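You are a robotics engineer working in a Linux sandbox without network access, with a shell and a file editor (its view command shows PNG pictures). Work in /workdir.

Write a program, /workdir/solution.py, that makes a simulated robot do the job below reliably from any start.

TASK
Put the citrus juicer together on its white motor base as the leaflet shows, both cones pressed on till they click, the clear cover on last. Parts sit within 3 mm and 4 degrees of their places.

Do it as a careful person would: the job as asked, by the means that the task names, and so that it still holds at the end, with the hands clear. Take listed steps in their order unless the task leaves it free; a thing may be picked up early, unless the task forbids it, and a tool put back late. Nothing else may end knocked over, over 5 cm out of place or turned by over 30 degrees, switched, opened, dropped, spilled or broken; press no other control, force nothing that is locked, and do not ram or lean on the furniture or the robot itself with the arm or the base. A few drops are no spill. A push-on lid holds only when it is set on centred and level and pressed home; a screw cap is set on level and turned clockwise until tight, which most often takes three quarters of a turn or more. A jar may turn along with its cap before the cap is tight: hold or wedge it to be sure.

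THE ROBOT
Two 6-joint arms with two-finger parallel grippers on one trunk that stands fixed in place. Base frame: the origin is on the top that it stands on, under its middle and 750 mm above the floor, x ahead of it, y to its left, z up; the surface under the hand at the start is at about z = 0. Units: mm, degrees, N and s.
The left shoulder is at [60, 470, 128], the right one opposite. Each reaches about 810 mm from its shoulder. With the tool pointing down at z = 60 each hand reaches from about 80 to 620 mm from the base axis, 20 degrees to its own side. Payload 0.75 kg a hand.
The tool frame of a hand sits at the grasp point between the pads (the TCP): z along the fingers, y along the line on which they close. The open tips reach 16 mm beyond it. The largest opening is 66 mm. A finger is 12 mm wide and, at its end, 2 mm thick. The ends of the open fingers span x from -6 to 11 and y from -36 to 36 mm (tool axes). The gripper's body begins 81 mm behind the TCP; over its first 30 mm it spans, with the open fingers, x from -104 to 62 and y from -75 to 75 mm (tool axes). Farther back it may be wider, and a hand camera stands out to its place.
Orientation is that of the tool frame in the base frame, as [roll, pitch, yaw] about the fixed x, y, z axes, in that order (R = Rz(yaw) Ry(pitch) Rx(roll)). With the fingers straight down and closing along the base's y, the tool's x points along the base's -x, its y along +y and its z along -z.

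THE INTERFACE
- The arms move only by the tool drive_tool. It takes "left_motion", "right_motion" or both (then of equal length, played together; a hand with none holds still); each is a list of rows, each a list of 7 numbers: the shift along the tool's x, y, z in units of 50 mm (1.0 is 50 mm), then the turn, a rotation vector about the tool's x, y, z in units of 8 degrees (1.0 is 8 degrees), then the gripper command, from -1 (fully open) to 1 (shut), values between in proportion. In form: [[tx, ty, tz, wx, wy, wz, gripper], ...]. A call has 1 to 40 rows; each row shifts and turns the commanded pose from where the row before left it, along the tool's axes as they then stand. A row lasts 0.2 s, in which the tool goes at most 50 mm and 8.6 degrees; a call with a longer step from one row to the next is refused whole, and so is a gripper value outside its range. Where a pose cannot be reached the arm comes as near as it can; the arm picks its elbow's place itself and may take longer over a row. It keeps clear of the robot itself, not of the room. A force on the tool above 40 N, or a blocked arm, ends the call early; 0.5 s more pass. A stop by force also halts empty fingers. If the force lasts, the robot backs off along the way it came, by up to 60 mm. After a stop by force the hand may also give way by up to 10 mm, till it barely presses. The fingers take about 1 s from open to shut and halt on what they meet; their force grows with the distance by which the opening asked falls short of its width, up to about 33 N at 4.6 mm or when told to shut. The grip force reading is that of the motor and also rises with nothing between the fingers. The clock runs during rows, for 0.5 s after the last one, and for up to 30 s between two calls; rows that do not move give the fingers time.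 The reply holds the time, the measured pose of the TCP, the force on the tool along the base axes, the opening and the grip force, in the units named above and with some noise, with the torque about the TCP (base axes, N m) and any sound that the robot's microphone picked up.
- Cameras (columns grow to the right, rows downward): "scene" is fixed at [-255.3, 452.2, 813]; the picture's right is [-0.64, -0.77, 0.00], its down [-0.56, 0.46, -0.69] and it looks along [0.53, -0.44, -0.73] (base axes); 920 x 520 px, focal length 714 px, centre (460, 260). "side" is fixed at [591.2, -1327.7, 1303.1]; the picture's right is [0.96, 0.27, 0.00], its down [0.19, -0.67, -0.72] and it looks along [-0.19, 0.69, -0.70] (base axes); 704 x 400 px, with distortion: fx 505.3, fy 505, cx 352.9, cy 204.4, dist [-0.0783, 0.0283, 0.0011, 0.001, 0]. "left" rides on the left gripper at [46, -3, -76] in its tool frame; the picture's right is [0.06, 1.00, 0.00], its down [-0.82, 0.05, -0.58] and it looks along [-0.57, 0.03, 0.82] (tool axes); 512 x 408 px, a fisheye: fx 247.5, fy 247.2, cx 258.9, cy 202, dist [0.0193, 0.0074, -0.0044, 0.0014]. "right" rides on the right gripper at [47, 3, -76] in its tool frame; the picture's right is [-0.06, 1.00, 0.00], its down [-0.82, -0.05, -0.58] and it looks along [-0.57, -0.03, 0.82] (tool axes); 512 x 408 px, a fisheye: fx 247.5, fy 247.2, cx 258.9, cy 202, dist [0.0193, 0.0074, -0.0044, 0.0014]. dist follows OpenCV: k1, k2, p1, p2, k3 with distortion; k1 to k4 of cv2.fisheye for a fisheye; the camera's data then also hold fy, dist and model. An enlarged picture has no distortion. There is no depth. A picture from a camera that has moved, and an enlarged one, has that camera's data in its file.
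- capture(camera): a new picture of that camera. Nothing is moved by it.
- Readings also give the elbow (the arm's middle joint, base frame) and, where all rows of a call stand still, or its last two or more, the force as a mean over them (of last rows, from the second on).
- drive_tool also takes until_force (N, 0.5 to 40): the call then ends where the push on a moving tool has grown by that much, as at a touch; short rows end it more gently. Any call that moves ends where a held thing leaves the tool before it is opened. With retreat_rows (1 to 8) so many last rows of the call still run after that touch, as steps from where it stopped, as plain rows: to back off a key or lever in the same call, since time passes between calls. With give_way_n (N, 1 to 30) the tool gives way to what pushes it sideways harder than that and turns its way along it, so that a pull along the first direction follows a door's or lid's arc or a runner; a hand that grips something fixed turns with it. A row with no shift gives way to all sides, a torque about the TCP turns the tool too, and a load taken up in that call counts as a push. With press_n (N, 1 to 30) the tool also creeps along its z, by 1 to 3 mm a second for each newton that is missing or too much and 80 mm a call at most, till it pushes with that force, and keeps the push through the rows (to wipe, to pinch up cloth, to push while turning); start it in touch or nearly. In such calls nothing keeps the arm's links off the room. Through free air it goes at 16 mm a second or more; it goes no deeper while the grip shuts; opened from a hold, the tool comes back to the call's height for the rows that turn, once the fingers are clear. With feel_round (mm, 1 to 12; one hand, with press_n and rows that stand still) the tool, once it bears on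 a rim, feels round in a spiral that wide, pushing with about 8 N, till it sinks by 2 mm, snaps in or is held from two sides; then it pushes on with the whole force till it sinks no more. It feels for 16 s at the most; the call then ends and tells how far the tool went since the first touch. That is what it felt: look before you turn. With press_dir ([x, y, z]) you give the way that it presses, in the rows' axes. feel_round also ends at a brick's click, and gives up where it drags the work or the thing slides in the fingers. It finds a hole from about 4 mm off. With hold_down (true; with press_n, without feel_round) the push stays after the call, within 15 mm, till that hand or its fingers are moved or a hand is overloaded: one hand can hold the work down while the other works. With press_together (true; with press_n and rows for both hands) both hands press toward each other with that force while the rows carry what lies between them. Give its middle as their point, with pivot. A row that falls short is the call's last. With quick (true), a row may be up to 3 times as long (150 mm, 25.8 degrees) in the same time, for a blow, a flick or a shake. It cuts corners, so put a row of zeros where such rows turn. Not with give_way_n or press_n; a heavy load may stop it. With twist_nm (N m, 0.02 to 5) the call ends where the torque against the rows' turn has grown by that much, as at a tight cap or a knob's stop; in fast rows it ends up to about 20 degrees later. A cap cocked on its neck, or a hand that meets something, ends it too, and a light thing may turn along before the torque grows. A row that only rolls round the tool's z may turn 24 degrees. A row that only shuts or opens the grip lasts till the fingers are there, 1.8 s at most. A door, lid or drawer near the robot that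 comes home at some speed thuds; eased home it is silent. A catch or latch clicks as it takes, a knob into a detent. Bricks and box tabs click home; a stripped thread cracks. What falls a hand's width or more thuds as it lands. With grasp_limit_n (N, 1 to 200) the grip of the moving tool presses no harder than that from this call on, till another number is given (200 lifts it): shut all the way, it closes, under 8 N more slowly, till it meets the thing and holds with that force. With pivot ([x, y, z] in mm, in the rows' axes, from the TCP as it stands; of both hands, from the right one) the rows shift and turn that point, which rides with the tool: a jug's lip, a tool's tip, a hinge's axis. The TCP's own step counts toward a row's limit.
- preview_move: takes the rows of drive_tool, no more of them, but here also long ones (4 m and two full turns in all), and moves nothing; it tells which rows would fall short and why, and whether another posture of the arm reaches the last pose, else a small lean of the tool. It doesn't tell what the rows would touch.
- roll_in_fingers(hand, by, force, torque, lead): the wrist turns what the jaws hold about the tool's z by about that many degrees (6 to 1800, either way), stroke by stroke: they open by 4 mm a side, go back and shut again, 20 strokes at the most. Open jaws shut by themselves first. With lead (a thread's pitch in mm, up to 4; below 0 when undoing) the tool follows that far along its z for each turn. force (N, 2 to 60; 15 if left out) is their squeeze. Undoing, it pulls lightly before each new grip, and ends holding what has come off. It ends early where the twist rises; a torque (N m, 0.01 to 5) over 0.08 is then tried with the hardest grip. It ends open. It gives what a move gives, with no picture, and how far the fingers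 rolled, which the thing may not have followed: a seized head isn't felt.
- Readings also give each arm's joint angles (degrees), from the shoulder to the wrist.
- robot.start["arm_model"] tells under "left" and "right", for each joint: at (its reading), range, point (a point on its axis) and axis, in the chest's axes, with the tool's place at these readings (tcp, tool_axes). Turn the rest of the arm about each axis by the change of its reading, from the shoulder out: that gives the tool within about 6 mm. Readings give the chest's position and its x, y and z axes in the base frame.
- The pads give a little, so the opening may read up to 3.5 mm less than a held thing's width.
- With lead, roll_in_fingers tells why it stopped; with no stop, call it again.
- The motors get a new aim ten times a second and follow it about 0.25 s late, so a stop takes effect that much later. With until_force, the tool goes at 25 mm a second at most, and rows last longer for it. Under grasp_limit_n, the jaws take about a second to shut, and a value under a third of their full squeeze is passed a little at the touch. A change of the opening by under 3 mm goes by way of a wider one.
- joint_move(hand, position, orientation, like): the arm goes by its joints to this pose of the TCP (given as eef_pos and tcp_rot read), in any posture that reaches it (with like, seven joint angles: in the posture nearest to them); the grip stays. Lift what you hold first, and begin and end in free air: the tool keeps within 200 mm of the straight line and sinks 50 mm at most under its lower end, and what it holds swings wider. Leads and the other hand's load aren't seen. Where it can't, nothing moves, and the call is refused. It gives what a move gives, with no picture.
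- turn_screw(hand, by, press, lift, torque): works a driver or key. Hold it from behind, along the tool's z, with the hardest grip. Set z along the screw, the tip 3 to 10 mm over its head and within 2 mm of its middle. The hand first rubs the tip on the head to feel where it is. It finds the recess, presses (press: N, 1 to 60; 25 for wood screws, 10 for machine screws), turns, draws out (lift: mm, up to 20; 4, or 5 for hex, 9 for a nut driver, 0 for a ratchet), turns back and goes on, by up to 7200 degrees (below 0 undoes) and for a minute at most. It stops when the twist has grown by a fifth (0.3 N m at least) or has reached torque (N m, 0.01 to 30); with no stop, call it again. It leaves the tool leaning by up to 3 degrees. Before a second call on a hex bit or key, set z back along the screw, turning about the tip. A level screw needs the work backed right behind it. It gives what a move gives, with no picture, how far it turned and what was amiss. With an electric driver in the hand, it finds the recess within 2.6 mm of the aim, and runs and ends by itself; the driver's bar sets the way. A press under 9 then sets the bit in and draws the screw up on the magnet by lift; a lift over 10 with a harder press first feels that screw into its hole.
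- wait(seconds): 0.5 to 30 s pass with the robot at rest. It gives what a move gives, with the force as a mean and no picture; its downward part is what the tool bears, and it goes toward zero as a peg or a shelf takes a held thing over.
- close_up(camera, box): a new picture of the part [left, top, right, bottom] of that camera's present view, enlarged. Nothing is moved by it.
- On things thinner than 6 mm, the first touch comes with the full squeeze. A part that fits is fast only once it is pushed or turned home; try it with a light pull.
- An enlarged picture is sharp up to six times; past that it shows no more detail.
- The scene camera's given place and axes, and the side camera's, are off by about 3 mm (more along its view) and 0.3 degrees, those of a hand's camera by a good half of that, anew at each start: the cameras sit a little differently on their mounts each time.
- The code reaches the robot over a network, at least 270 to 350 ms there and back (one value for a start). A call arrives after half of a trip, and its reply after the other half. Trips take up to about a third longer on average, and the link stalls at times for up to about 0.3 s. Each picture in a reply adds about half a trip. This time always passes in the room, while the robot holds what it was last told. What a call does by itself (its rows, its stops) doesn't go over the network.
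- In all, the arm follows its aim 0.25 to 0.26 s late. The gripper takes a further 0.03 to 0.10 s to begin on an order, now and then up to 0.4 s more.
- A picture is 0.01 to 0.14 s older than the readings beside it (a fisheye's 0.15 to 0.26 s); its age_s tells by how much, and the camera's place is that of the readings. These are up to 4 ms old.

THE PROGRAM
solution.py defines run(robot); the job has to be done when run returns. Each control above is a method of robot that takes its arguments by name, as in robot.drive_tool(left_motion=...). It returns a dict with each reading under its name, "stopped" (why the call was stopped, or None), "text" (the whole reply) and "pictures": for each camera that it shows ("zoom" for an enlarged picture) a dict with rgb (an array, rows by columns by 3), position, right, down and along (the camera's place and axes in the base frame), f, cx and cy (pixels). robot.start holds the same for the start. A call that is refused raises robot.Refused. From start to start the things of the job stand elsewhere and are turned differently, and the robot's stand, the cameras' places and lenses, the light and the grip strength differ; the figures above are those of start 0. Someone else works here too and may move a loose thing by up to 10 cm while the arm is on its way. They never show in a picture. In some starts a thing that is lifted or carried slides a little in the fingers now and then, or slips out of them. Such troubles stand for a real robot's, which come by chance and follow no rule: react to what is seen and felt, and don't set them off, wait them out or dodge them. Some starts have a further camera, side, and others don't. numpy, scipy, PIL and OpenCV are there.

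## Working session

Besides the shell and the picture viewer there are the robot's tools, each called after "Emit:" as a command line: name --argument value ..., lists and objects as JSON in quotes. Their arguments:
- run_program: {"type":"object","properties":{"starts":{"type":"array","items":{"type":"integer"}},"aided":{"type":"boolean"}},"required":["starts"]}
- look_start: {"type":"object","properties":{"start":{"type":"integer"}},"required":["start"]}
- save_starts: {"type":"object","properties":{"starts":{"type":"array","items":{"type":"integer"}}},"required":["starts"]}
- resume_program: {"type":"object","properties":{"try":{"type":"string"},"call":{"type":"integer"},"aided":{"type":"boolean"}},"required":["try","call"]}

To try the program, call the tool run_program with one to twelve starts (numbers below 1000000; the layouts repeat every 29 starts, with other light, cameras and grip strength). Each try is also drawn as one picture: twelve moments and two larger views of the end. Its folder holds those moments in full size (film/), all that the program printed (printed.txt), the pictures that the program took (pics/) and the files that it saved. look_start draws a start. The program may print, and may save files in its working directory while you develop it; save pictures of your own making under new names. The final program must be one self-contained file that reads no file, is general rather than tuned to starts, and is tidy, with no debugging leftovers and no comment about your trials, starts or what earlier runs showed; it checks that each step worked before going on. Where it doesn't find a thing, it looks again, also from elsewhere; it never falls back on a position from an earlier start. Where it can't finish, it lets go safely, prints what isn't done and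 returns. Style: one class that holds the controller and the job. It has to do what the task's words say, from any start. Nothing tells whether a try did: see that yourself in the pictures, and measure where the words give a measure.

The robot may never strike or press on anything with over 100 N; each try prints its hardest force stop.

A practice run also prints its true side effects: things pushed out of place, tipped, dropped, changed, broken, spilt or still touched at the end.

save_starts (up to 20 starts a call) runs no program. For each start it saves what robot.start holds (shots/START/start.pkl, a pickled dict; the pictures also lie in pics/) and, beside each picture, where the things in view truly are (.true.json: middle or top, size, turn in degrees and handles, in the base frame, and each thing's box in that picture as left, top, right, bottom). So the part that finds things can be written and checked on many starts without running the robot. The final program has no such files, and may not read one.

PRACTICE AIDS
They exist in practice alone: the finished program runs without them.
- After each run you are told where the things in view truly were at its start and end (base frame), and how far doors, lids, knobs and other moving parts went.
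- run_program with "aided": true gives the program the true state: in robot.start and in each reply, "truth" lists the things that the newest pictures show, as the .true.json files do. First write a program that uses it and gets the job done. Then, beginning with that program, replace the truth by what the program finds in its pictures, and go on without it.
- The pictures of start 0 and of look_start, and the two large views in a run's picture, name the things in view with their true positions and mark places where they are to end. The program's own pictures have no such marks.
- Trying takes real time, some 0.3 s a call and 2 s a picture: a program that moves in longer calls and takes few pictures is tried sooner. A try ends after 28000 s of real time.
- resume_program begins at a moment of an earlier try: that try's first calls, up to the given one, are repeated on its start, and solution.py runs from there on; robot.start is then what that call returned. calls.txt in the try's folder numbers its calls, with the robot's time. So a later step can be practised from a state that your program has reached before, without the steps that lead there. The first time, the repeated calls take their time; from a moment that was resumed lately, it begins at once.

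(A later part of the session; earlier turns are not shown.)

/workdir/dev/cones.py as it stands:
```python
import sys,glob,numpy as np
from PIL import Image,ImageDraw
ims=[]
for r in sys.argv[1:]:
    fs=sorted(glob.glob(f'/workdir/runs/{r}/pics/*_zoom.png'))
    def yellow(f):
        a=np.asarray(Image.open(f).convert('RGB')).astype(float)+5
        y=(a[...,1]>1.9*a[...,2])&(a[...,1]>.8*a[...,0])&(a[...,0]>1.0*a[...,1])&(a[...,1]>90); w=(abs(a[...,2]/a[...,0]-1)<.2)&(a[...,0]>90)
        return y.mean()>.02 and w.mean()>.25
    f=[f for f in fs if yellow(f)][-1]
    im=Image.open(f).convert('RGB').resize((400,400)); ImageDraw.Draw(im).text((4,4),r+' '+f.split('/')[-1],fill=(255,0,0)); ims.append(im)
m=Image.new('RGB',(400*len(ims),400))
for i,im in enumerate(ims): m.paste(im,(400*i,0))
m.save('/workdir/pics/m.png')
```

Emit:
run_program --starts '[119,120,121,122,123,124,125,126,127,128,129,130]'

```text
start 119: the program ran to its end; ended at 850 s after 457 calls; force stops 0; side effects: none; picture: runs/040_start119/film.png
truly, at the start (base frame, mm): juicer motor base middle [225.0, -37.0, 29.0], turned -87.0 degrees; drive spindle middle [357.0, 2.0, 48.0], turned 71.0 degrees; juicer jug middle [170.0, 129.0, 30.0], turned -176.0 degrees; pulp strainer middle [203.0, -246.0, 11.0], turned -37.0 degrees; pulp sweep middle [140.0, 310.0, 8.0], turned 26.0 degrees; juicer cover middle [396.0, -478.0, 40.0], turned -177.0 degrees; small juicing cone middle [353.0, -177.0, 17.0], turned 71.0 degrees; large juicing cone middle [368.0, 100.0, 24.0], turned -33.0 degrees; leaflet middle [552.0, 49.0, 133.0], turned -93.0 degrees; mill spring middle [218.0, 370.0, 8.0], turned 90.0 degrees; pepper mill knob middle [298.0, 390.0, 9.0], turned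 90.0 degrees; pepper mill foot middle [213.0, 443.0, 10.0], turned 90.0 degrees; pepper grinder ring middle [313.0, 465.0, 7.0], turned 90.0 degrees; pepper mill body middle [233.0, 530.0, 44.0], turned 90.0 degrees; pepper mill head middle [333.0, 553.0, 17.0], turned -90.0 degrees
truly, at the end (base frame, mm): juicer motor base middle [225.0, -37.0, 29.0], turned -87.0 degrees; drive spindle middle [225.0, -37.0, 86.0], turned 85.0 degrees; juicer jug middle [241.0, -42.0, 82.0], turned 163.0 degrees; pulp strainer middle [226.0, -37.0, 111.0], turned -25.0 degrees; pulp sweep middle [214.0, -31.0, 112.0], turned 148.0 degrees; juicer cover middle [225.0, -38.0, 156.0], turned -103.0 degrees; large juicing cone middle [225.0, -37.0, 149.0], turned -55.0 degrees; pepper mill body middle [233.0, 530.0, 44.0], turned 90.0 degrees; pepper grinder ring middle [313.0, 465.0, 7.0], turned 90.0 degrees; pepper mill knob middle [298.0, 390.0, 9.0], turned 90.0 degrees; pepper mill head middle [333.0, 553.0, 17.0], turned -90.0 degrees; pepper mill foot middle [213.0, 443.0, 10.0], turned 90.0 degrees; mill spring middle [218.0, 370.0, 8.0], turned 90.0 degrees; pepper grinder shaft middle [348.0, 645.0, 69.0], turned -90.0 degrees; salt grinder shaft middle [348.0, 705.0, 69.0], turned -90.0 degrees; leaflet middle [516.0, 675.0, 133.0], turned -90.0 degrees
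Setback with the jug: the jug is no longer where it stood.

start 120: the program ran to its end; ended at 715 s after 395 calls; force stops 0; side effects: none; picture: runs/040_start120/film.png
truly, at the start (base frame, mm): juicer motor base middle [173.0, 20.0, 29.0], turned 16.0 degrees; drive spindle middle [296.0, 6.0, 48.0], turned 106.0 degrees; juicer jug middle [146.0, 225.0, 30.0], turned -12.0 degrees; pulp strainer middle [219.0, -167.0, 11.0], turned 89.0 degrees; pulp sweep middle [338.0, 289.0, 8.0], turned 50.0 degrees; juicer cover middle [232.0, -363.0, 40.0], turned -133.0 degrees; small juicing cone middle [352.0, -140.0, 17.0], turned -10.0 degrees; large juicing cone middle [316.0, 84.0, 24.0], turned 38.0 degrees; pepper mill knob middle [298.0, 440.0, 9.0], turned 90.0 degrees; leaflet middle [541.0, -20.0, 133.0], turned -95.0 degrees; mill spring middle [218.0, 420.0, 8.0], turned 90.0 degrees; pepper grinder ring middle [313.0, 515.0, 7.0], turned 90.0 degrees; pepper mill foot middle [213.0, 493.0, 10.0], turned 90.0 degrees; pepper mill body middle [233.0, 580.0, 44.0], turned 90.0 degrees; pepper mill head middle [333.0, 603.0, 17.0], turned -90.0 degrees; pepper grinder shaft middle [348.0, 695.0, 69.0], turned -90.0 degrees
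truly, at the end (base frame, mm): juicer motor base middle [173.0, 20.0, 29.0], turned 16.0 degrees; drive spindle middle [172.0, 21.0, 86.0], turned 117.0 degrees; juicer jug middle [158.0, 24.0, 82.0], turned -15.0 degrees; pulp strainer middle [172.0, 20.0, 111.0], turned 96.0 degrees; pulp sweep middle [181.0, 28.0, 112.0], turned 43.0 degrees; juicer cover middle [172.0, 18.0, 156.0], turned 153.0 degrees; small juicing cone middle [172.0, 21.0, 139.0], turned 16.0 degrees; large juicing cone middle [172.0, 21.0, 149.0], turned -27.0 degrees; pepper mill knob middle [298.0, 440.0, 9.0], turned 90.0 degrees; pepper grinder ring middle [313.0, 515.0, 7.0], turned 90.0 degrees; pepper mill body middle [233.0, 580.0, 44.0], turned 90.0 degrees; mill spring middle [218.0, 420.0, 8.0], turned 90.0 degrees; pepper mill foot middle [213.0, 493.0, 10.0], turned 90.0 degrees; pepper mill head middle [333.0, 603.0, 17.0], turned -90.0 degrees; pepper grinder shaft middle [348.0, 695.0, 69.0], turned -90.0 degrees; spinach cannelloni middle [162.0, -672.0, 22.0], turned -91.0 degrees

start 121: the program ran to its end; ended at 704 s after 388 calls; force stops 0; side effects: none; picture: runs/040_start121/film.png
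truly, at the start (base frame, mm): juicer motor base middle [199.0, -58.0, 29.0], turned -88.0 degrees; drive spindle middle [305.0, -62.0, 48.0], turned 78.0 degrees; juicer jug middle [240.0, 108.0, 30.0], turned 175.0 degrees; pulp strainer middle [232.0, -216.0, 11.0], turned 88.0 degrees; pulp sweep middle [146.0, 277.0, 8.0], turned 106.0 degrees; juicer cover middle [335.0, -416.0, 40.0], turned 110.0 degrees; small juicing cone middle [367.0, -64.0, 17.0], turned -71.0 degrees; large juicing cone middle [366.0, 21.0, 24.0], turned 76.0 degrees; leaflet middle [553.0, 10.0, 133.0], turned -101.0 degrees; pepper mill knob middle [298.0, 390.0, 9.0], turned 90.0 degrees; mill spring middle [218.0, 370.0, 8.0], turned 90.0 degrees; pepper mill foot middle [213.0, 443.0, 10.0], turned 90.0 degrees; pepper grinder ring middle [313.0, 465.0, 7.0], turned 90.0 degrees; pepper mill body middle [233.0, 530.0, 44.0], turned 90.0 degrees
truly, at the end (base frame, mm): juicer motor base middle [199.0, -58.0, 29.0], turned -88.0 degrees; drive spindle middle [199.0, -58.0, 86.0], turned 79.0 degrees; juicer jug middle [214.0, -63.0, 82.0], turned 164.0 degrees; pulp strainer middle [199.0, -59.0, 111.0], turned 96.0 degrees; pulp sweep middle [187.0, -54.0, 112.0], turned 164.0 degrees; juicer cover middle [198.0, -59.0, 156.0], turned 170.0 degrees; small juicing cone middle [199.0, -58.0, 139.0], turned -52.0 degrees; large juicing cone middle [199.0, -58.0, 149.0], turned 90.0 degrees; pepper mill body middle [233.0, 530.0, 44.0], turned 90.0 degrees; pepper grinder ring middle [313.0, 465.0, 7.0], turned 90.0 degrees; pepper mill knob middle [298.0, 390.0, 9.0], turned 90.0 degrees; pepper mill head middle [333.0, 553.0, 17.0], turned -90.0 degrees; pepper mill foot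 middle [213.0, 443.0, 10.0], turned 90.0 degrees; mill spring middle [218.0, 370.0, 8.0], turned 90.0 degrees; pepper grinder shaft middle [348.0, 645.0, 69.0], turned -90.0 degrees; salt grinder shaft middle [348.0, 705.0, 69.0], turned -90.0 degrees

start 122: the program ran to its end; ended at 977 s after 521 calls; force stops 0; side effects: none; picture: runs/040_start122/film.png
truly, at the start (base frame, mm): juicer motor base middle [238.0, -56.0, 29.0], turned -90.0 degrees; drive spindle middle [384.0, 10.0, 48.0], turned 115.0 degrees; juicer jug middle [178.0, 142.0, 30.0], turned -67.0 degrees; pulp strainer middle [173.0, -237.0, 11.0], turned 114.0 degrees; pulp sweep middle [331.0, 269.0, 8.0], turned -173.0 degrees; juicer cover middle [309.0, -437.0, 40.0], turned 19.0 degrees; small juicing cone middle [366.0, -180.0, 17.0], turned 8.0 degrees; large juicing cone middle [333.0, 136.0, 24.0], turned 103.0 degrees; leaflet middle [563.0, -32.0, 133.0], turned -100.0 degrees; mill spring middle [218.0, 370.0, 8.0], turned 90.0 degrees; pepper mill knob middle [298.0, 390.0, 9.0], turned 90.0 degrees; pepper mill foot middle [213.0, 443.0, 10.0], turned 90.0 degrees; pepper grinder ring middle [313.0, 465.0, 7.0], turned 90.0 degrees; pepper mill body middle [233.0, 530.0, 44.0], turned 90.0 degrees
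truly, at the end (base frame, mm): juicer motor base middle [238.0, -56.0, 29.0], turned -90.0 degrees; drive spindle middle [237.0, -56.0, 86.0], turned 87.0 degrees; juicer jug middle [228.0, -44.0, 82.0], turned -52.0 degrees; pulp strainer middle [238.0, -56.0, 111.0], turned 120.0 degrees; pulp sweep middle [225.0, -56.0, 112.0], turned -179.0 degrees; juicer cover middle [238.0, -57.0, 156.0], turned 72.0 degrees; small juicing cone middle [237.0, -56.0, 139.0], turned -2.0 degrees; large juicing cone middle [237.0, -56.0, 149.0], turned 83.0 degrees; pepper mill body middle [233.0, 530.0, 44.0], turned 90.0 degrees; pepper grinder ring middle [313.0, 465.0, 7.0], turned 90.0 degrees; pepper mill knob middle [298.0, 390.0, 9.0], turned 90.0 degrees; pepper mill foot middle [213.0, 443.0, 10.0], turned 90.0 degrees; pepper mill head middle [333.0, 553.0, 17.0], turned -90.0 degrees; mill spring middle [218.0, 370.0, 8.0], turned 90.0 degrees; pepper grinder shaft middle [348.0, 645.0, 69.0], turned -90.0 degrees; salt grinder shaft middle [348.0, 705.0, 69.0], turned -90.0 degrees
Setback with the jug: the jug is no longer where it stood.
Setback with the jug: the left arm was stopped (stopped in row 8 (left hand): the held thing left the tool; the commanded pose is now the measured one).
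Setback with the jug: the left arm was stopped (stopped in row 8 (left hand): the held thing left the tool; the commanded pose is now the measured one).

start 123: the program ran to its end; ended at 707 s after 370 calls; force stops 0; side effects: none; picture: runs/040_start123/film.png
truly, at the start (base frame, mm): juicer motor base middle [215.0, -59.0, 29.0], turned -93.0 degrees; drive spindle middle [373.0, -123.0, 48.0], turned 85.0 degrees; juicer jug middle [232.0, 117.0, 30.0], turned 163.0 degrees; pulp strainer middle [104.0, -301.0, 11.0], turned 138.0 degrees; pulp sweep middle [245.0, 284.0, 8.0], turned -19.0 degrees; juicer cover middle [437.0, -402.0, 40.0], turned -147.0 degrees; small juicing cone middle [332.0, -211.0, 17.0], turned 37.0 degrees; large juicing cone middle [356.0, 28.0, 24.0], turned 89.0 degrees; leaflet middle [532.0, -21.0, 133.0], turned -85.0 degrees; pepper mill knob middle [298.0, 390.0, 9.0], turned 90.0 degrees; mill spring middle [218.0, 370.0, 8.0], turned 90.0 degrees; pepper mill foot middle [213.0, 443.0, 10.0], turned 90.0 degrees; pepper grinder ring middle [313.0, 465.0, 7.0], turned 90.0 degrees; pepper mill body middle [233.0, 530.0, 44.0], turned 90.0 degrees
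truly, at the end (base frame, mm): juicer motor base middle [215.0, -59.0, 29.0], turned -93.0 degrees; drive spindle middle [215.0, -59.0, 86.0], turned 105.0 degrees; juicer jug middle [229.0, -68.0, 82.0], turned 147.0 degrees; pulp strainer middle [216.0, -58.0, 111.0], turned 88.0 degrees; pulp sweep middle [224.0, -51.0, 112.0], turned 43.0 degrees; juicer cover middle [216.0, -60.0, 156.0], turned -75.0 degrees; small juicing cone middle [215.0, -59.0, 139.0], turned 62.0 degrees; large juicing cone middle [215.0, -59.0, 149.0], turned 70.0 degrees; pepper mill body middle [233.0, 530.0, 44.0], turned 90.0 degrees; pepper grinder ring middle [313.0, 465.0, 7.0], turned 90.0 degrees; pepper mill knob middle [298.0, 390.0, 9.0], turned 90.0 degrees; pepper mill foot middle [213.0, 443.0, 10.0], turned 90.0 degrees; mill spring middle [218.0, 370.0, 8.0], turned 90.0 degrees; pepper mill head middle [333.0, 553.0, 17.0], turned -90.0 degrees; pepper grinder shaft middle [348.0, 645.0, 69.0], turned -90.0 degrees; salt grinder shaft middle [348.0, 705.0, 69.0], turned -90.0 degrees

start 124: the program ran to its end; ended at 819 s after 439 calls; force stops 0; side effects: none; picture: runs/040_start124/film.png
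truly, at the start (base frame, mm): juicer motor base middle [292.0, 17.0, 29.0], turned -91.0 degrees; drive spindle middle [369.0, -81.0, 48.0], turned 95.0 degrees; juicer jug middle [276.0, 185.0, 30.0], turned -180.0 degrees; pulp strainer middle [251.0, -152.0, 11.0], turned -105.0 degrees; pulp sweep middle [376.0, 339.0, 8.0], turned -176.0 degrees; juicer cover middle [238.0, -348.0, 40.0], turned 31.0 degrees; small juicing cone middle [502.0, -170.0, 17.0], turned 171.0 degrees; large juicing cone middle [430.0, 106.0, 24.0], turned 113.0 degrees; leaflet middle [588.0, 99.0, 133.0], turned -88.0 degrees; pepper mill knob middle [348.0, 440.0, 9.0], turned 90.0 degrees; mill spring middle [268.0, 420.0, 8.0], turned 90.0 degrees; pepper mill foot middle [263.0, 493.0, 10.0], turned 90.0 degrees; pepper grinder ring middle [363.0, 515.0, 7.0], turned 90.0 degrees; pepper mill body middle [283.0, 580.0, 44.0], turned 90.0 degrees; pepper mill head middle [383.0, 603.0, 17.0], turned -90.0 degrees
truly, at the end (base frame, mm): juicer motor base middle [292.0, 17.0, 29.0], turned -91.0 degrees; drive spindle middle [291.0, 17.0, 86.0], turned 100.0 degrees; juicer jug middle [307.0, 16.0, 82.0], turned 179.0 degrees; pulp strainer middle [292.0, 16.0, 111.0], turned -92.0 degrees; pulp sweep middle [280.0, 13.0, 112.0], turned -164.0 degrees; juicer cover middle [291.0, 15.0, 156.0], turned -53.0 degrees; small juicing cone middle [291.0, 17.0, 139.0], turned 146.0 degrees; large juicing cone middle [291.0, 17.0, 149.0], turned 109.0 degrees; pepper mill knob middle [348.0, 440.0, 9.0], turned 90.0 degrees; mill spring middle [268.0, 420.0, 8.0], turned 90.0 degrees; pepper mill body middle [283.0, 580.0, 44.0], turned 90.0 degrees; pepper mill foot middle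 [263.0, 493.0, 10.0], turned 90.0 degrees; pepper grinder ring middle [363.0, 515.0, 7.0], turned 90.0 degrees; pepper mill head middle [383.0, 603.0, 17.0], turned -90.0 degrees; pepper grinder shaft middle [398.0, 695.0, 69.0], turned -90.0 degrees; spinach cannelloni middle [212.0, -672.0, 22.0], turned -91.0 degrees

start 125: the program ran to its end; ended at 703 s after 392 calls; force stops 0; side effects: none; picture: runs/040_start125/film.png
truly, at the start (base frame, mm): juicer motor base middle [206.0, -41.0, 29.0], turned 179.0 degrees; drive spindle middle [322.0, -41.0, 48.0], turned 63.0 degrees; juicer jug middle [233.0, 169.0, 30.0], turned 160.0 degrees; pulp strainer middle [197.0, -205.0, 11.0], turned 101.0 degrees; pulp sweep middle [400.0, 192.0, 8.0], turned 82.0 degrees; juicer cover middle [246.0, -435.0, 40.0], turned -125.0 degrees; small juicing cone middle [376.0, -4.0, 17.0], turned -85.0 degrees; large juicing cone middle [373.0, -136.0, 24.0], turned -2.0 degrees; mill spring middle [218.0, 370.0, 8.0], turned 90.0 degrees; pepper mill knob middle [298.0, 390.0, 9.0], turned 90.0 degrees; leaflet middle [546.0, -103.0, 133.0], turned -97.0 degrees; pepper mill foot middle [213.0, 443.0, 10.0], turned 90.0 degrees; pepper grinder ring middle [313.0, 465.0, 7.0], turned 90.0 degrees; pepper mill body middle [233.0, 530.0, 44.0], turned 90.0 degrees; pepper mill head middle [333.0, 553.0, 17.0], turned -90.0 degrees
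truly, at the end (base frame, mm): juicer motor base middle [206.0, -41.0, 29.0], turned 179.0 degrees; drive spindle middle [205.0, -41.0, 86.0], turned 87.0 degrees; juicer jug middle [221.0, -43.0, 82.0], turned 173.0 degrees; pulp strainer middle [205.0, -41.0, 111.0], turned 108.0 degrees; pulp sweep middle [214.0, -33.0, 112.0], turned 40.0 degrees; juicer cover middle [206.0, -42.0, 156.0], turned -158.0 degrees; small juicing cone middle [205.0, -41.0, 139.0], turned -69.0 degrees; large juicing cone middle [205.0, -41.0, 149.0], turned 21.0 degrees; pepper mill body middle [233.0, 530.0, 44.0], turned 90.0 degrees; pepper grinder ring middle [313.0, 465.0, 7.0], turned 90.0 degrees; pepper mill knob middle [298.0, 390.0, 9.0], turned 90.0 degrees; pepper mill foot middle [213.0, 443.0, 10.0], turned 90.0 degrees; pepper mill head middle [333.0, 553.0, 17.0], turned -90.0 degrees; mill spring middle [218.0, 370.0, 8.0], turned 90.0 degrees; pepper grinder shaft middle [348.0, 645.0, 69.0], turned -90.0 degrees; salt grinder shaft middle [348.0, 705.0, 69.0], turned -90.0 degrees

start 126: the program ran to its end; ended at 815 s after 458 calls; force stops 0; side effects: none; picture: runs/040_start126/film.png
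truly, at the start (base frame, mm): juicer motor base middle [280.0, 4.0, 29.0], turned -86.0 degrees; drive spindle middle [382.0, -52.0, 48.0], turned 82.0 degrees; juicer jug middle [274.0, 175.0, 30.0], turned 178.0 degrees; pulp strainer middle [284.0, -194.0, 11.0], turned 2.0 degrees; pulp sweep middle [209.0, 345.0, 8.0], turned -180.0 degrees; juicer cover middle [523.0, -283.0, 40.0], turned -52.0 degrees; small juicing cone middle [399.0, -130.0, 17.0], turned -88.0 degrees; large juicing cone middle [416.0, 81.0, 24.0], turned 76.0 degrees; mill spring middle [268.0, 420.0, 8.0], turned 90.0 degrees; pepper mill knob middle [348.0, 440.0, 9.0], turned 90.0 degrees; leaflet middle [594.0, 60.0, 133.0], turned -98.0 degrees; pepper mill foot middle [263.0, 493.0, 10.0], turned 90.0 degrees; pepper grinder ring middle [363.0, 515.0, 7.0], turned 90.0 degrees; pepper mill body middle [283.0, 580.0, 44.0], turned 90.0 degrees; pepper mill head middle [383.0, 603.0, 17.0], turned -90.0 degrees
truly, at the end (base frame, mm): juicer motor base middle [280.0, 4.0, 29.0], turned -86.0 degrees; drive spindle middle [280.0, 4.0, 86.0], turned 89.0 degrees; juicer jug middle [296.0, 5.0, 82.0], turned 179.0 degrees; pulp strainer middle [280.0, 4.0, 111.0], turned 18.0 degrees; pulp sweep middle [280.0, 15.0, 112.0], turned 91.0 degrees; juicer cover middle [280.0, 4.0, 156.0], turned -7.0 degrees; small juicing cone middle [280.0, 4.0, 139.0], turned -68.0 degrees; large juicing cone middle [280.0, 4.0, 149.0], turned 104.0 degrees; mill spring middle [268.0, 420.0, 8.0], turned 90.0 degrees; pepper mill knob middle [348.0, 440.0, 9.0], turned 90.0 degrees; pepper mill body middle [283.0, 580.0, 44.0], turned 90.0 degrees; pepper mill foot middle [263.0, 493.0, 10.0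], turned 90.0 degrees; pepper grinder ring middle [363.0, 515.0, 7.0], turned 90.0 degrees; pepper mill head middle [383.0, 603.0, 17.0], turned -90.0 degrees; spinach cannelloni middle [212.0, -672.0, 22.0], turned -91.0 degrees; pepper grinder shaft middle [398.0, 695.0, 69.0], turned -90.0 degrees

start 127: the program ran to its end; ended at 693 s after 379 calls; force stops 0; side effects: none; picture: runs/040_start127/film.png
truly, at the start (base frame, mm): juicer motor base middle [260.0, 5.0, 29.0], turned -92.0 degrees; drive spindle middle [432.0, 41.0, 48.0], turned 108.0 degrees; juicer jug middle [133.0, 202.0, 30.0], turned -86.0 degrees; pulp strainer middle [222.0, -218.0, 11.0], turned 44.0 degrees; pulp sweep middle [525.0, 349.0, 8.0], turned 108.0 degrees; juicer cover middle [464.0, -405.0, 40.0], turned 118.0 degrees; small juicing cone middle [393.0, -149.0, 17.0], turned -151.0 degrees; large juicing cone middle [333.0, 185.0, 24.0], turned 84.0 degrees; leaflet middle [583.0, -65.0, 133.0], turned -89.0 degrees; pepper mill knob middle [348.0, 440.0, 9.0], turned 90.0 degrees; mill spring middle [268.0, 420.0, 8.0], turned 90.0 degrees; pepper mill foot middle [263.0, 493.0, 10.0], turned 90.0 degrees; pepper grinder ring middle [363.0, 515.0, 7.0], turned 90.0 degrees; pepper mill body middle [283.0, 580.0, 44.0], turned 90.0 degrees; pepper mill head middle [383.0, 603.0, 17.0], turned -90.0 degrees
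truly, at the end (base frame, mm): juicer motor base middle [260.0, 5.0, 29.0], turned -92.0 degrees; drive spindle middle [261.0, 5.0, 86.0], turned 101.0 degrees; juicer jug middle [259.0, 20.0, 82.0], turned -82.0 degrees; pulp strainer middle [261.0, 5.0, 111.0], turned 72.0 degrees; pulp sweep middle [267.0, 16.0, 112.0], turned 60.0 degrees; juicer cover middle [261.0, 4.0, 156.0], turned -173.0 degrees; small juicing cone middle [261.0, 5.0, 139.0], turned -129.0 degrees; large juicing cone middle [261.0, 5.0, 149.0], turned 76.0 degrees; pepper mill knob middle [348.0, 440.0, 9.0], turned 90.0 degrees; mill spring middle [268.0, 420.0, 8.0], turned 90.0 degrees; pepper mill body middle [283.0, 580.0, 44.0], turned 90.0 degrees; pepper mill foot middle [263.0, 493.0, 10.0], turned 90.0 degrees; pepper grinder ring middle [363.0, 515.0, 7.0], turned 90.0 degrees; pepper mill head middle [383.0, 603.0, 17.0], turned -90.0 degrees; pepper grinder shaft middle [398.0, 695.0, 69.0], turned -90.0 degrees; spinach cannelloni middle [212.0, -672.0, 22.0], turned -91.0 degrees

start 128: the program ran to its end; ended at 777 s after 434 calls; force stops 0; side effects: none; picture: runs/040_start128/film.png
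truly, at the start (base frame, mm): juicer motor base middle [204.0, -60.0, 29.0], turned -175.0 degrees; drive spindle middle [326.0, -53.0, 48.0], turned 105.0 degrees; juicer jug middle [304.0, 139.0, 30.0], turned -172.0 degrees; pulp strainer middle [183.0, -222.0, 11.0], turned 95.0 degrees; pulp sweep middle [295.0, 286.0, 8.0], turned 174.0 degrees; juicer cover middle [295.0, -456.0, 40.0], turned 128.0 degrees; small juicing cone middle [364.0, -168.0, 17.0], turned 5.0 degrees; large juicing cone middle [365.0, 16.0, 24.0], turned 103.0 degrees; leaflet middle [528.0, -158.0, 133.0], turned -91.0 degrees; pepper mill knob middle [298.0, 390.0, 9.0], turned 90.0 degrees; mill spring middle [218.0, 370.0, 8.0], turned 90.0 degrees; pepper grinder ring middle [313.0, 465.0, 7.0], turned 90.0 degrees; pepper mill foot middle [213.0, 443.0, 10.0], turned 90.0 degrees; pepper mill body middle [233.0, 530.0, 44.0], turned 90.0 degrees; pepper mill head middle [333.0, 553.0, 17.0], turned -90.0 degrees
truly, at the end (base frame, mm): juicer motor base middle [204.0, -60.0, 29.0], turned -175.0 degrees; drive spindle middle [204.0, -60.0, 86.0], turned 124.0 degrees; juicer jug middle [219.0, -63.0, 82.0], turned 166.0 degrees; pulp strainer middle [204.0, -60.0, 111.0], turned 95.0 degrees; pulp sweep middle [192.0, -57.0, 112.0], turned 167.0 degrees; juicer cover middle [204.0, -62.0, 156.0], turned -154.0 degrees; small juicing cone middle [204.0, -60.0, 139.0], turned 35.0 degrees; large juicing cone middle [204.0, -60.0, 149.0], turned 132.0 degrees; pepper mill body middle [233.0, 530.0, 44.0], turned 90.0 degrees; pepper grinder ring middle [313.0, 465.0, 7.0], turned 90.0 degrees; pepper mill knob middle [298.0, 390.0, 9.0], turned 90.0 degrees; pepper mill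 head middle [333.0, 553.0, 17.0], turned -90.0 degrees; pepper mill foot middle [213.0, 443.0, 10.0], turned 90.0 degrees; mill spring middle [218.0, 370.0, 8.0], turned 90.0 degrees; pepper grinder shaft middle [348.0, 645.0, 69.0], turned -90.0 degrees; salt grinder shaft middle [348.0, 705.0, 69.0], turned -90.0 degrees

start 129: the program ran to its end; ended at 763 s after 404 calls; force stops 0; side effects: none; picture: runs/040_start129/film.png
truly, at the start (base frame, mm): juicer motor base middle [217.0, -45.0, 29.0], turned -96.0 degrees; drive spindle middle [334.0, -34.0, 48.0], turned 59.0 degrees; juicer jug middle [229.0, 166.0, 30.0], turned 87.0 degrees; pulp strainer middle [155.0, -240.0, 11.0], turned -53.0 degrees; pulp sweep middle [543.0, 243.0, 8.0], turned -36.0 degrees; juicer cover middle [282.0, -436.0, 40.0], turned 10.0 degrees; small juicing cone middle [356.0, -220.0, 17.0], turned -119.0 degrees; large juicing cone middle [358.0, 49.0, 24.0], turned 63.0 degrees; leaflet middle [545.0, -111.0, 133.0], turned -96.0 degrees; mill spring middle [218.0, 370.0, 8.0], turned 90.0 degrees; pepper mill knob middle [298.0, 390.0, 9.0], turned 90.0 degrees; pepper mill foot middle [213.0, 443.0, 10.0], turned 90.0 degrees; pepper grinder ring middle [313.0, 465.0, 7.0], turned 90.0 degrees; pepper mill body middle [233.0, 530.0, 44.0], turned 90.0 degrees
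truly, at the end (base frame, mm): juicer motor base middle [217.0, -45.0, 29.0], turned -96.0 degrees; drive spindle middle [217.0, -44.0, 86.0], turned 66.0 degrees; juicer jug middle [214.0, -59.0, 82.0], turned 79.0 degrees; pulp strainer middle [217.0, -45.0, 111.0], turned -54.0 degrees; pulp sweep middle [220.0, -57.0, 112.0], turned -75.0 degrees; juicer cover middle [217.0, -46.0, 156.0], turned 67.0 degrees; small juicing cone middle [217.0, -44.0, 139.0], turned -101.0 degrees; large juicing cone middle [217.0, -44.0, 149.0], turned 43.0 degrees; pepper mill body middle [233.0, 530.0, 44.0], turned 90.0 degrees; pepper grinder ring middle [313.0, 465.0, 7.0], turned 90.0 degrees; pepper mill knob middle [298.0, 390.0, 9.0], turned 90.0 degrees; pepper mill head middle [333.0, 553.0, 17.0], turned -90.0 degrees; pepper mill foot middle [213.0, 443.0, 10.0], turned 90.0 degrees; mill spring middle [218.0, 370.0, 8.0], turned 90.0 degrees; leaflet middle [517.0, 675.0, 133.0], turned -90.0 degrees; mill caddy middle [239.0, 675.0, 9.0], turned -90.0 degrees

start 130: the program ran to its end; ended at 718 s after 390 calls; force stops 0; side effects: none; picture: runs/040_start130/film.png
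truly, at the start (base frame, mm): juicer motor base middle [186.0, -2.0, 29.0], turned -85.0 degrees; drive spindle middle [314.0, -36.0, 48.0], turned 58.0 degrees; juicer jug middle [255.0, 170.0, 30.0], turned -174.0 degrees; pulp strainer middle [158.0, -185.0, 11.0], turned 97.0 degrees; pulp sweep middle [395.0, 334.0, 8.0], turned -99.0 degrees; juicer cover middle [246.0, -372.0, 40.0], turned 73.0 degrees; small juicing cone middle [401.0, -286.0, 17.0], turned -94.0 degrees; large juicing cone middle [425.0, 75.0, 24.0], turned 89.0 degrees; leaflet middle [591.0, 25.0, 133.0], turned -94.0 degrees; mill spring middle [268.0, 420.0, 8.0], turned 90.0 degrees; pepper mill knob middle [348.0, 440.0, 9.0], turned 90.0 degrees; pepper mill foot middle [263.0, 493.0, 10.0], turned 90.0 degrees; pepper grinder ring middle [363.0, 515.0, 7.0], turned 90.0 degrees
truly, at the end (base frame, mm): juicer motor base middle [186.0, -2.0, 29.0], turned -85.0 degrees; drive spindle middle [186.0, -1.0, 86.0], turned 78.0 degrees; juicer jug middle [201.0, -5.0, 82.0], turned 169.0 degrees; pulp strainer middle [186.0, -2.0, 111.0], turned 98.0 degrees; pulp sweep middle [175.0, 1.0, 112.0], turned 166.0 degrees; juicer cover middle [185.0, -3.0, 156.0], turned 24.0 degrees; small juicing cone middle [186.0, -1.0, 139.0], turned -49.0 degrees; large juicing cone middle [186.0, -1.0, 149.0], turned 61.0 degrees; pepper mill knob middle [348.0, 440.0, 9.0], turned 90.0 degrees; mill spring middle [268.0, 420.0, 8.0], turned 90.0 degrees; pepper mill body middle [283.0, 580.0, 44.0], turned 90.0 degrees; pepper mill foot middle [263.0, 493.0, 10.0], turned 90.0 degrees; pepper grinder ring middle [363.0, 515.0, 7.0], turned 90.0 degrees; pepper mill head middle [383.0, 603.0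, 17.0], turned -90.0 degrees; spinach cannelloni middle [212.0, -672.0, 22.0], turned -91.0 degrees; pepper grinder shaft middle [398.0, 695.0, 69.0], turned -90.0 degrees
```

```bash
cd /workdir && md5sum solution.py bak/solution_v3.py dev/juicer.py && wc -l solution.py && python3 -m py_compile solution.py && grep -n -i -E "open\(|truth|pickle|imwrite|np\.load|np\.save|start [0-9]|trial|debug" solution.py | head -20; python3 dev/cones.py 040_start119; ls; ls tries 2>/dev/null | tail -14
```

```text
f12ba312e8c262ad1ac4370f48a39f81  solution.py
f12ba312e8c262ad1ac4370f48a39f81  bak/solution_v3.py
f12ba312e8c262ad1ac4370f48a39f81  dev/juicer.py
1486 solution.py
__pycache__
bak
build.sh
dev
pics
runs
shots
solution.py
src
start0
```

View /workdir/pics/m.png

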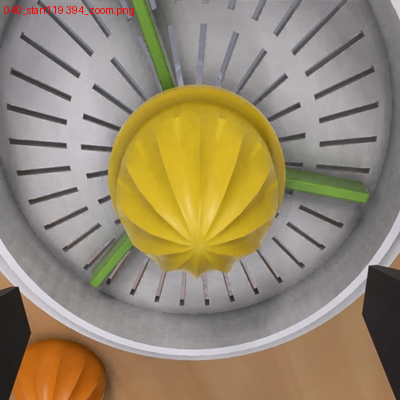

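```bash
cd /workdir && cat dev/cones.py; ls runs | tail -14; ls runs/040_start119; cat runs/040_start119/printed.txt | tail -40; ls -la pics/m.png
```

```text
import sys,glob,numpy as np
from PIL import Image,ImageDraw
ims=[]
for r in sys.argv[1:]:
    fs=sorted(glob.glob(f'/workdir/runs/{r}/pics/*_zoom.png'))
    def yellow(f):
        a=np.asarray(Image.open(f).convert('RGB')).astype(float)+5
        y=(a[...,1]>1.9*a[...,2])&(a[...,1]>.8*a[...,0])&(a[...,0]>1.0*a[...,1])&(a[...,1]>90); w=(abs(a[...,2]/a[...,0]-1)<.2)&(a[...,0]>90)
        return y.mean()>.02 and w.mean()>.25
    f=[f for f in fs if yellow(f)][-1]
    im=Image.open(f).convert('RGB').resize((400,400)); ImageDraw.Draw(im).text((4,4),r+' '+f.split('/')[-1],fill=(255,0,0)); ims.append(im)
m=Image.new('RGB',(400*len(ims),400))
for i,im in enumerate(ims): m.paste(im,(400*i,0))
m.save('/workdir/pics/m.png')
039_start98
039_start99
040_start119
040_start120
040_start121
040_start122
040_start123
040_start124
040_start125
040_start126
040_start127
040_start128
040_start129
040_start130
calls.txt
film
film.png
pics
printed.txt
solution.py
Setback with the jug: the jug is no longer where it stood.
-rw-r--r-- 1 agent agent 213445 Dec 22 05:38 pics/m.png
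```

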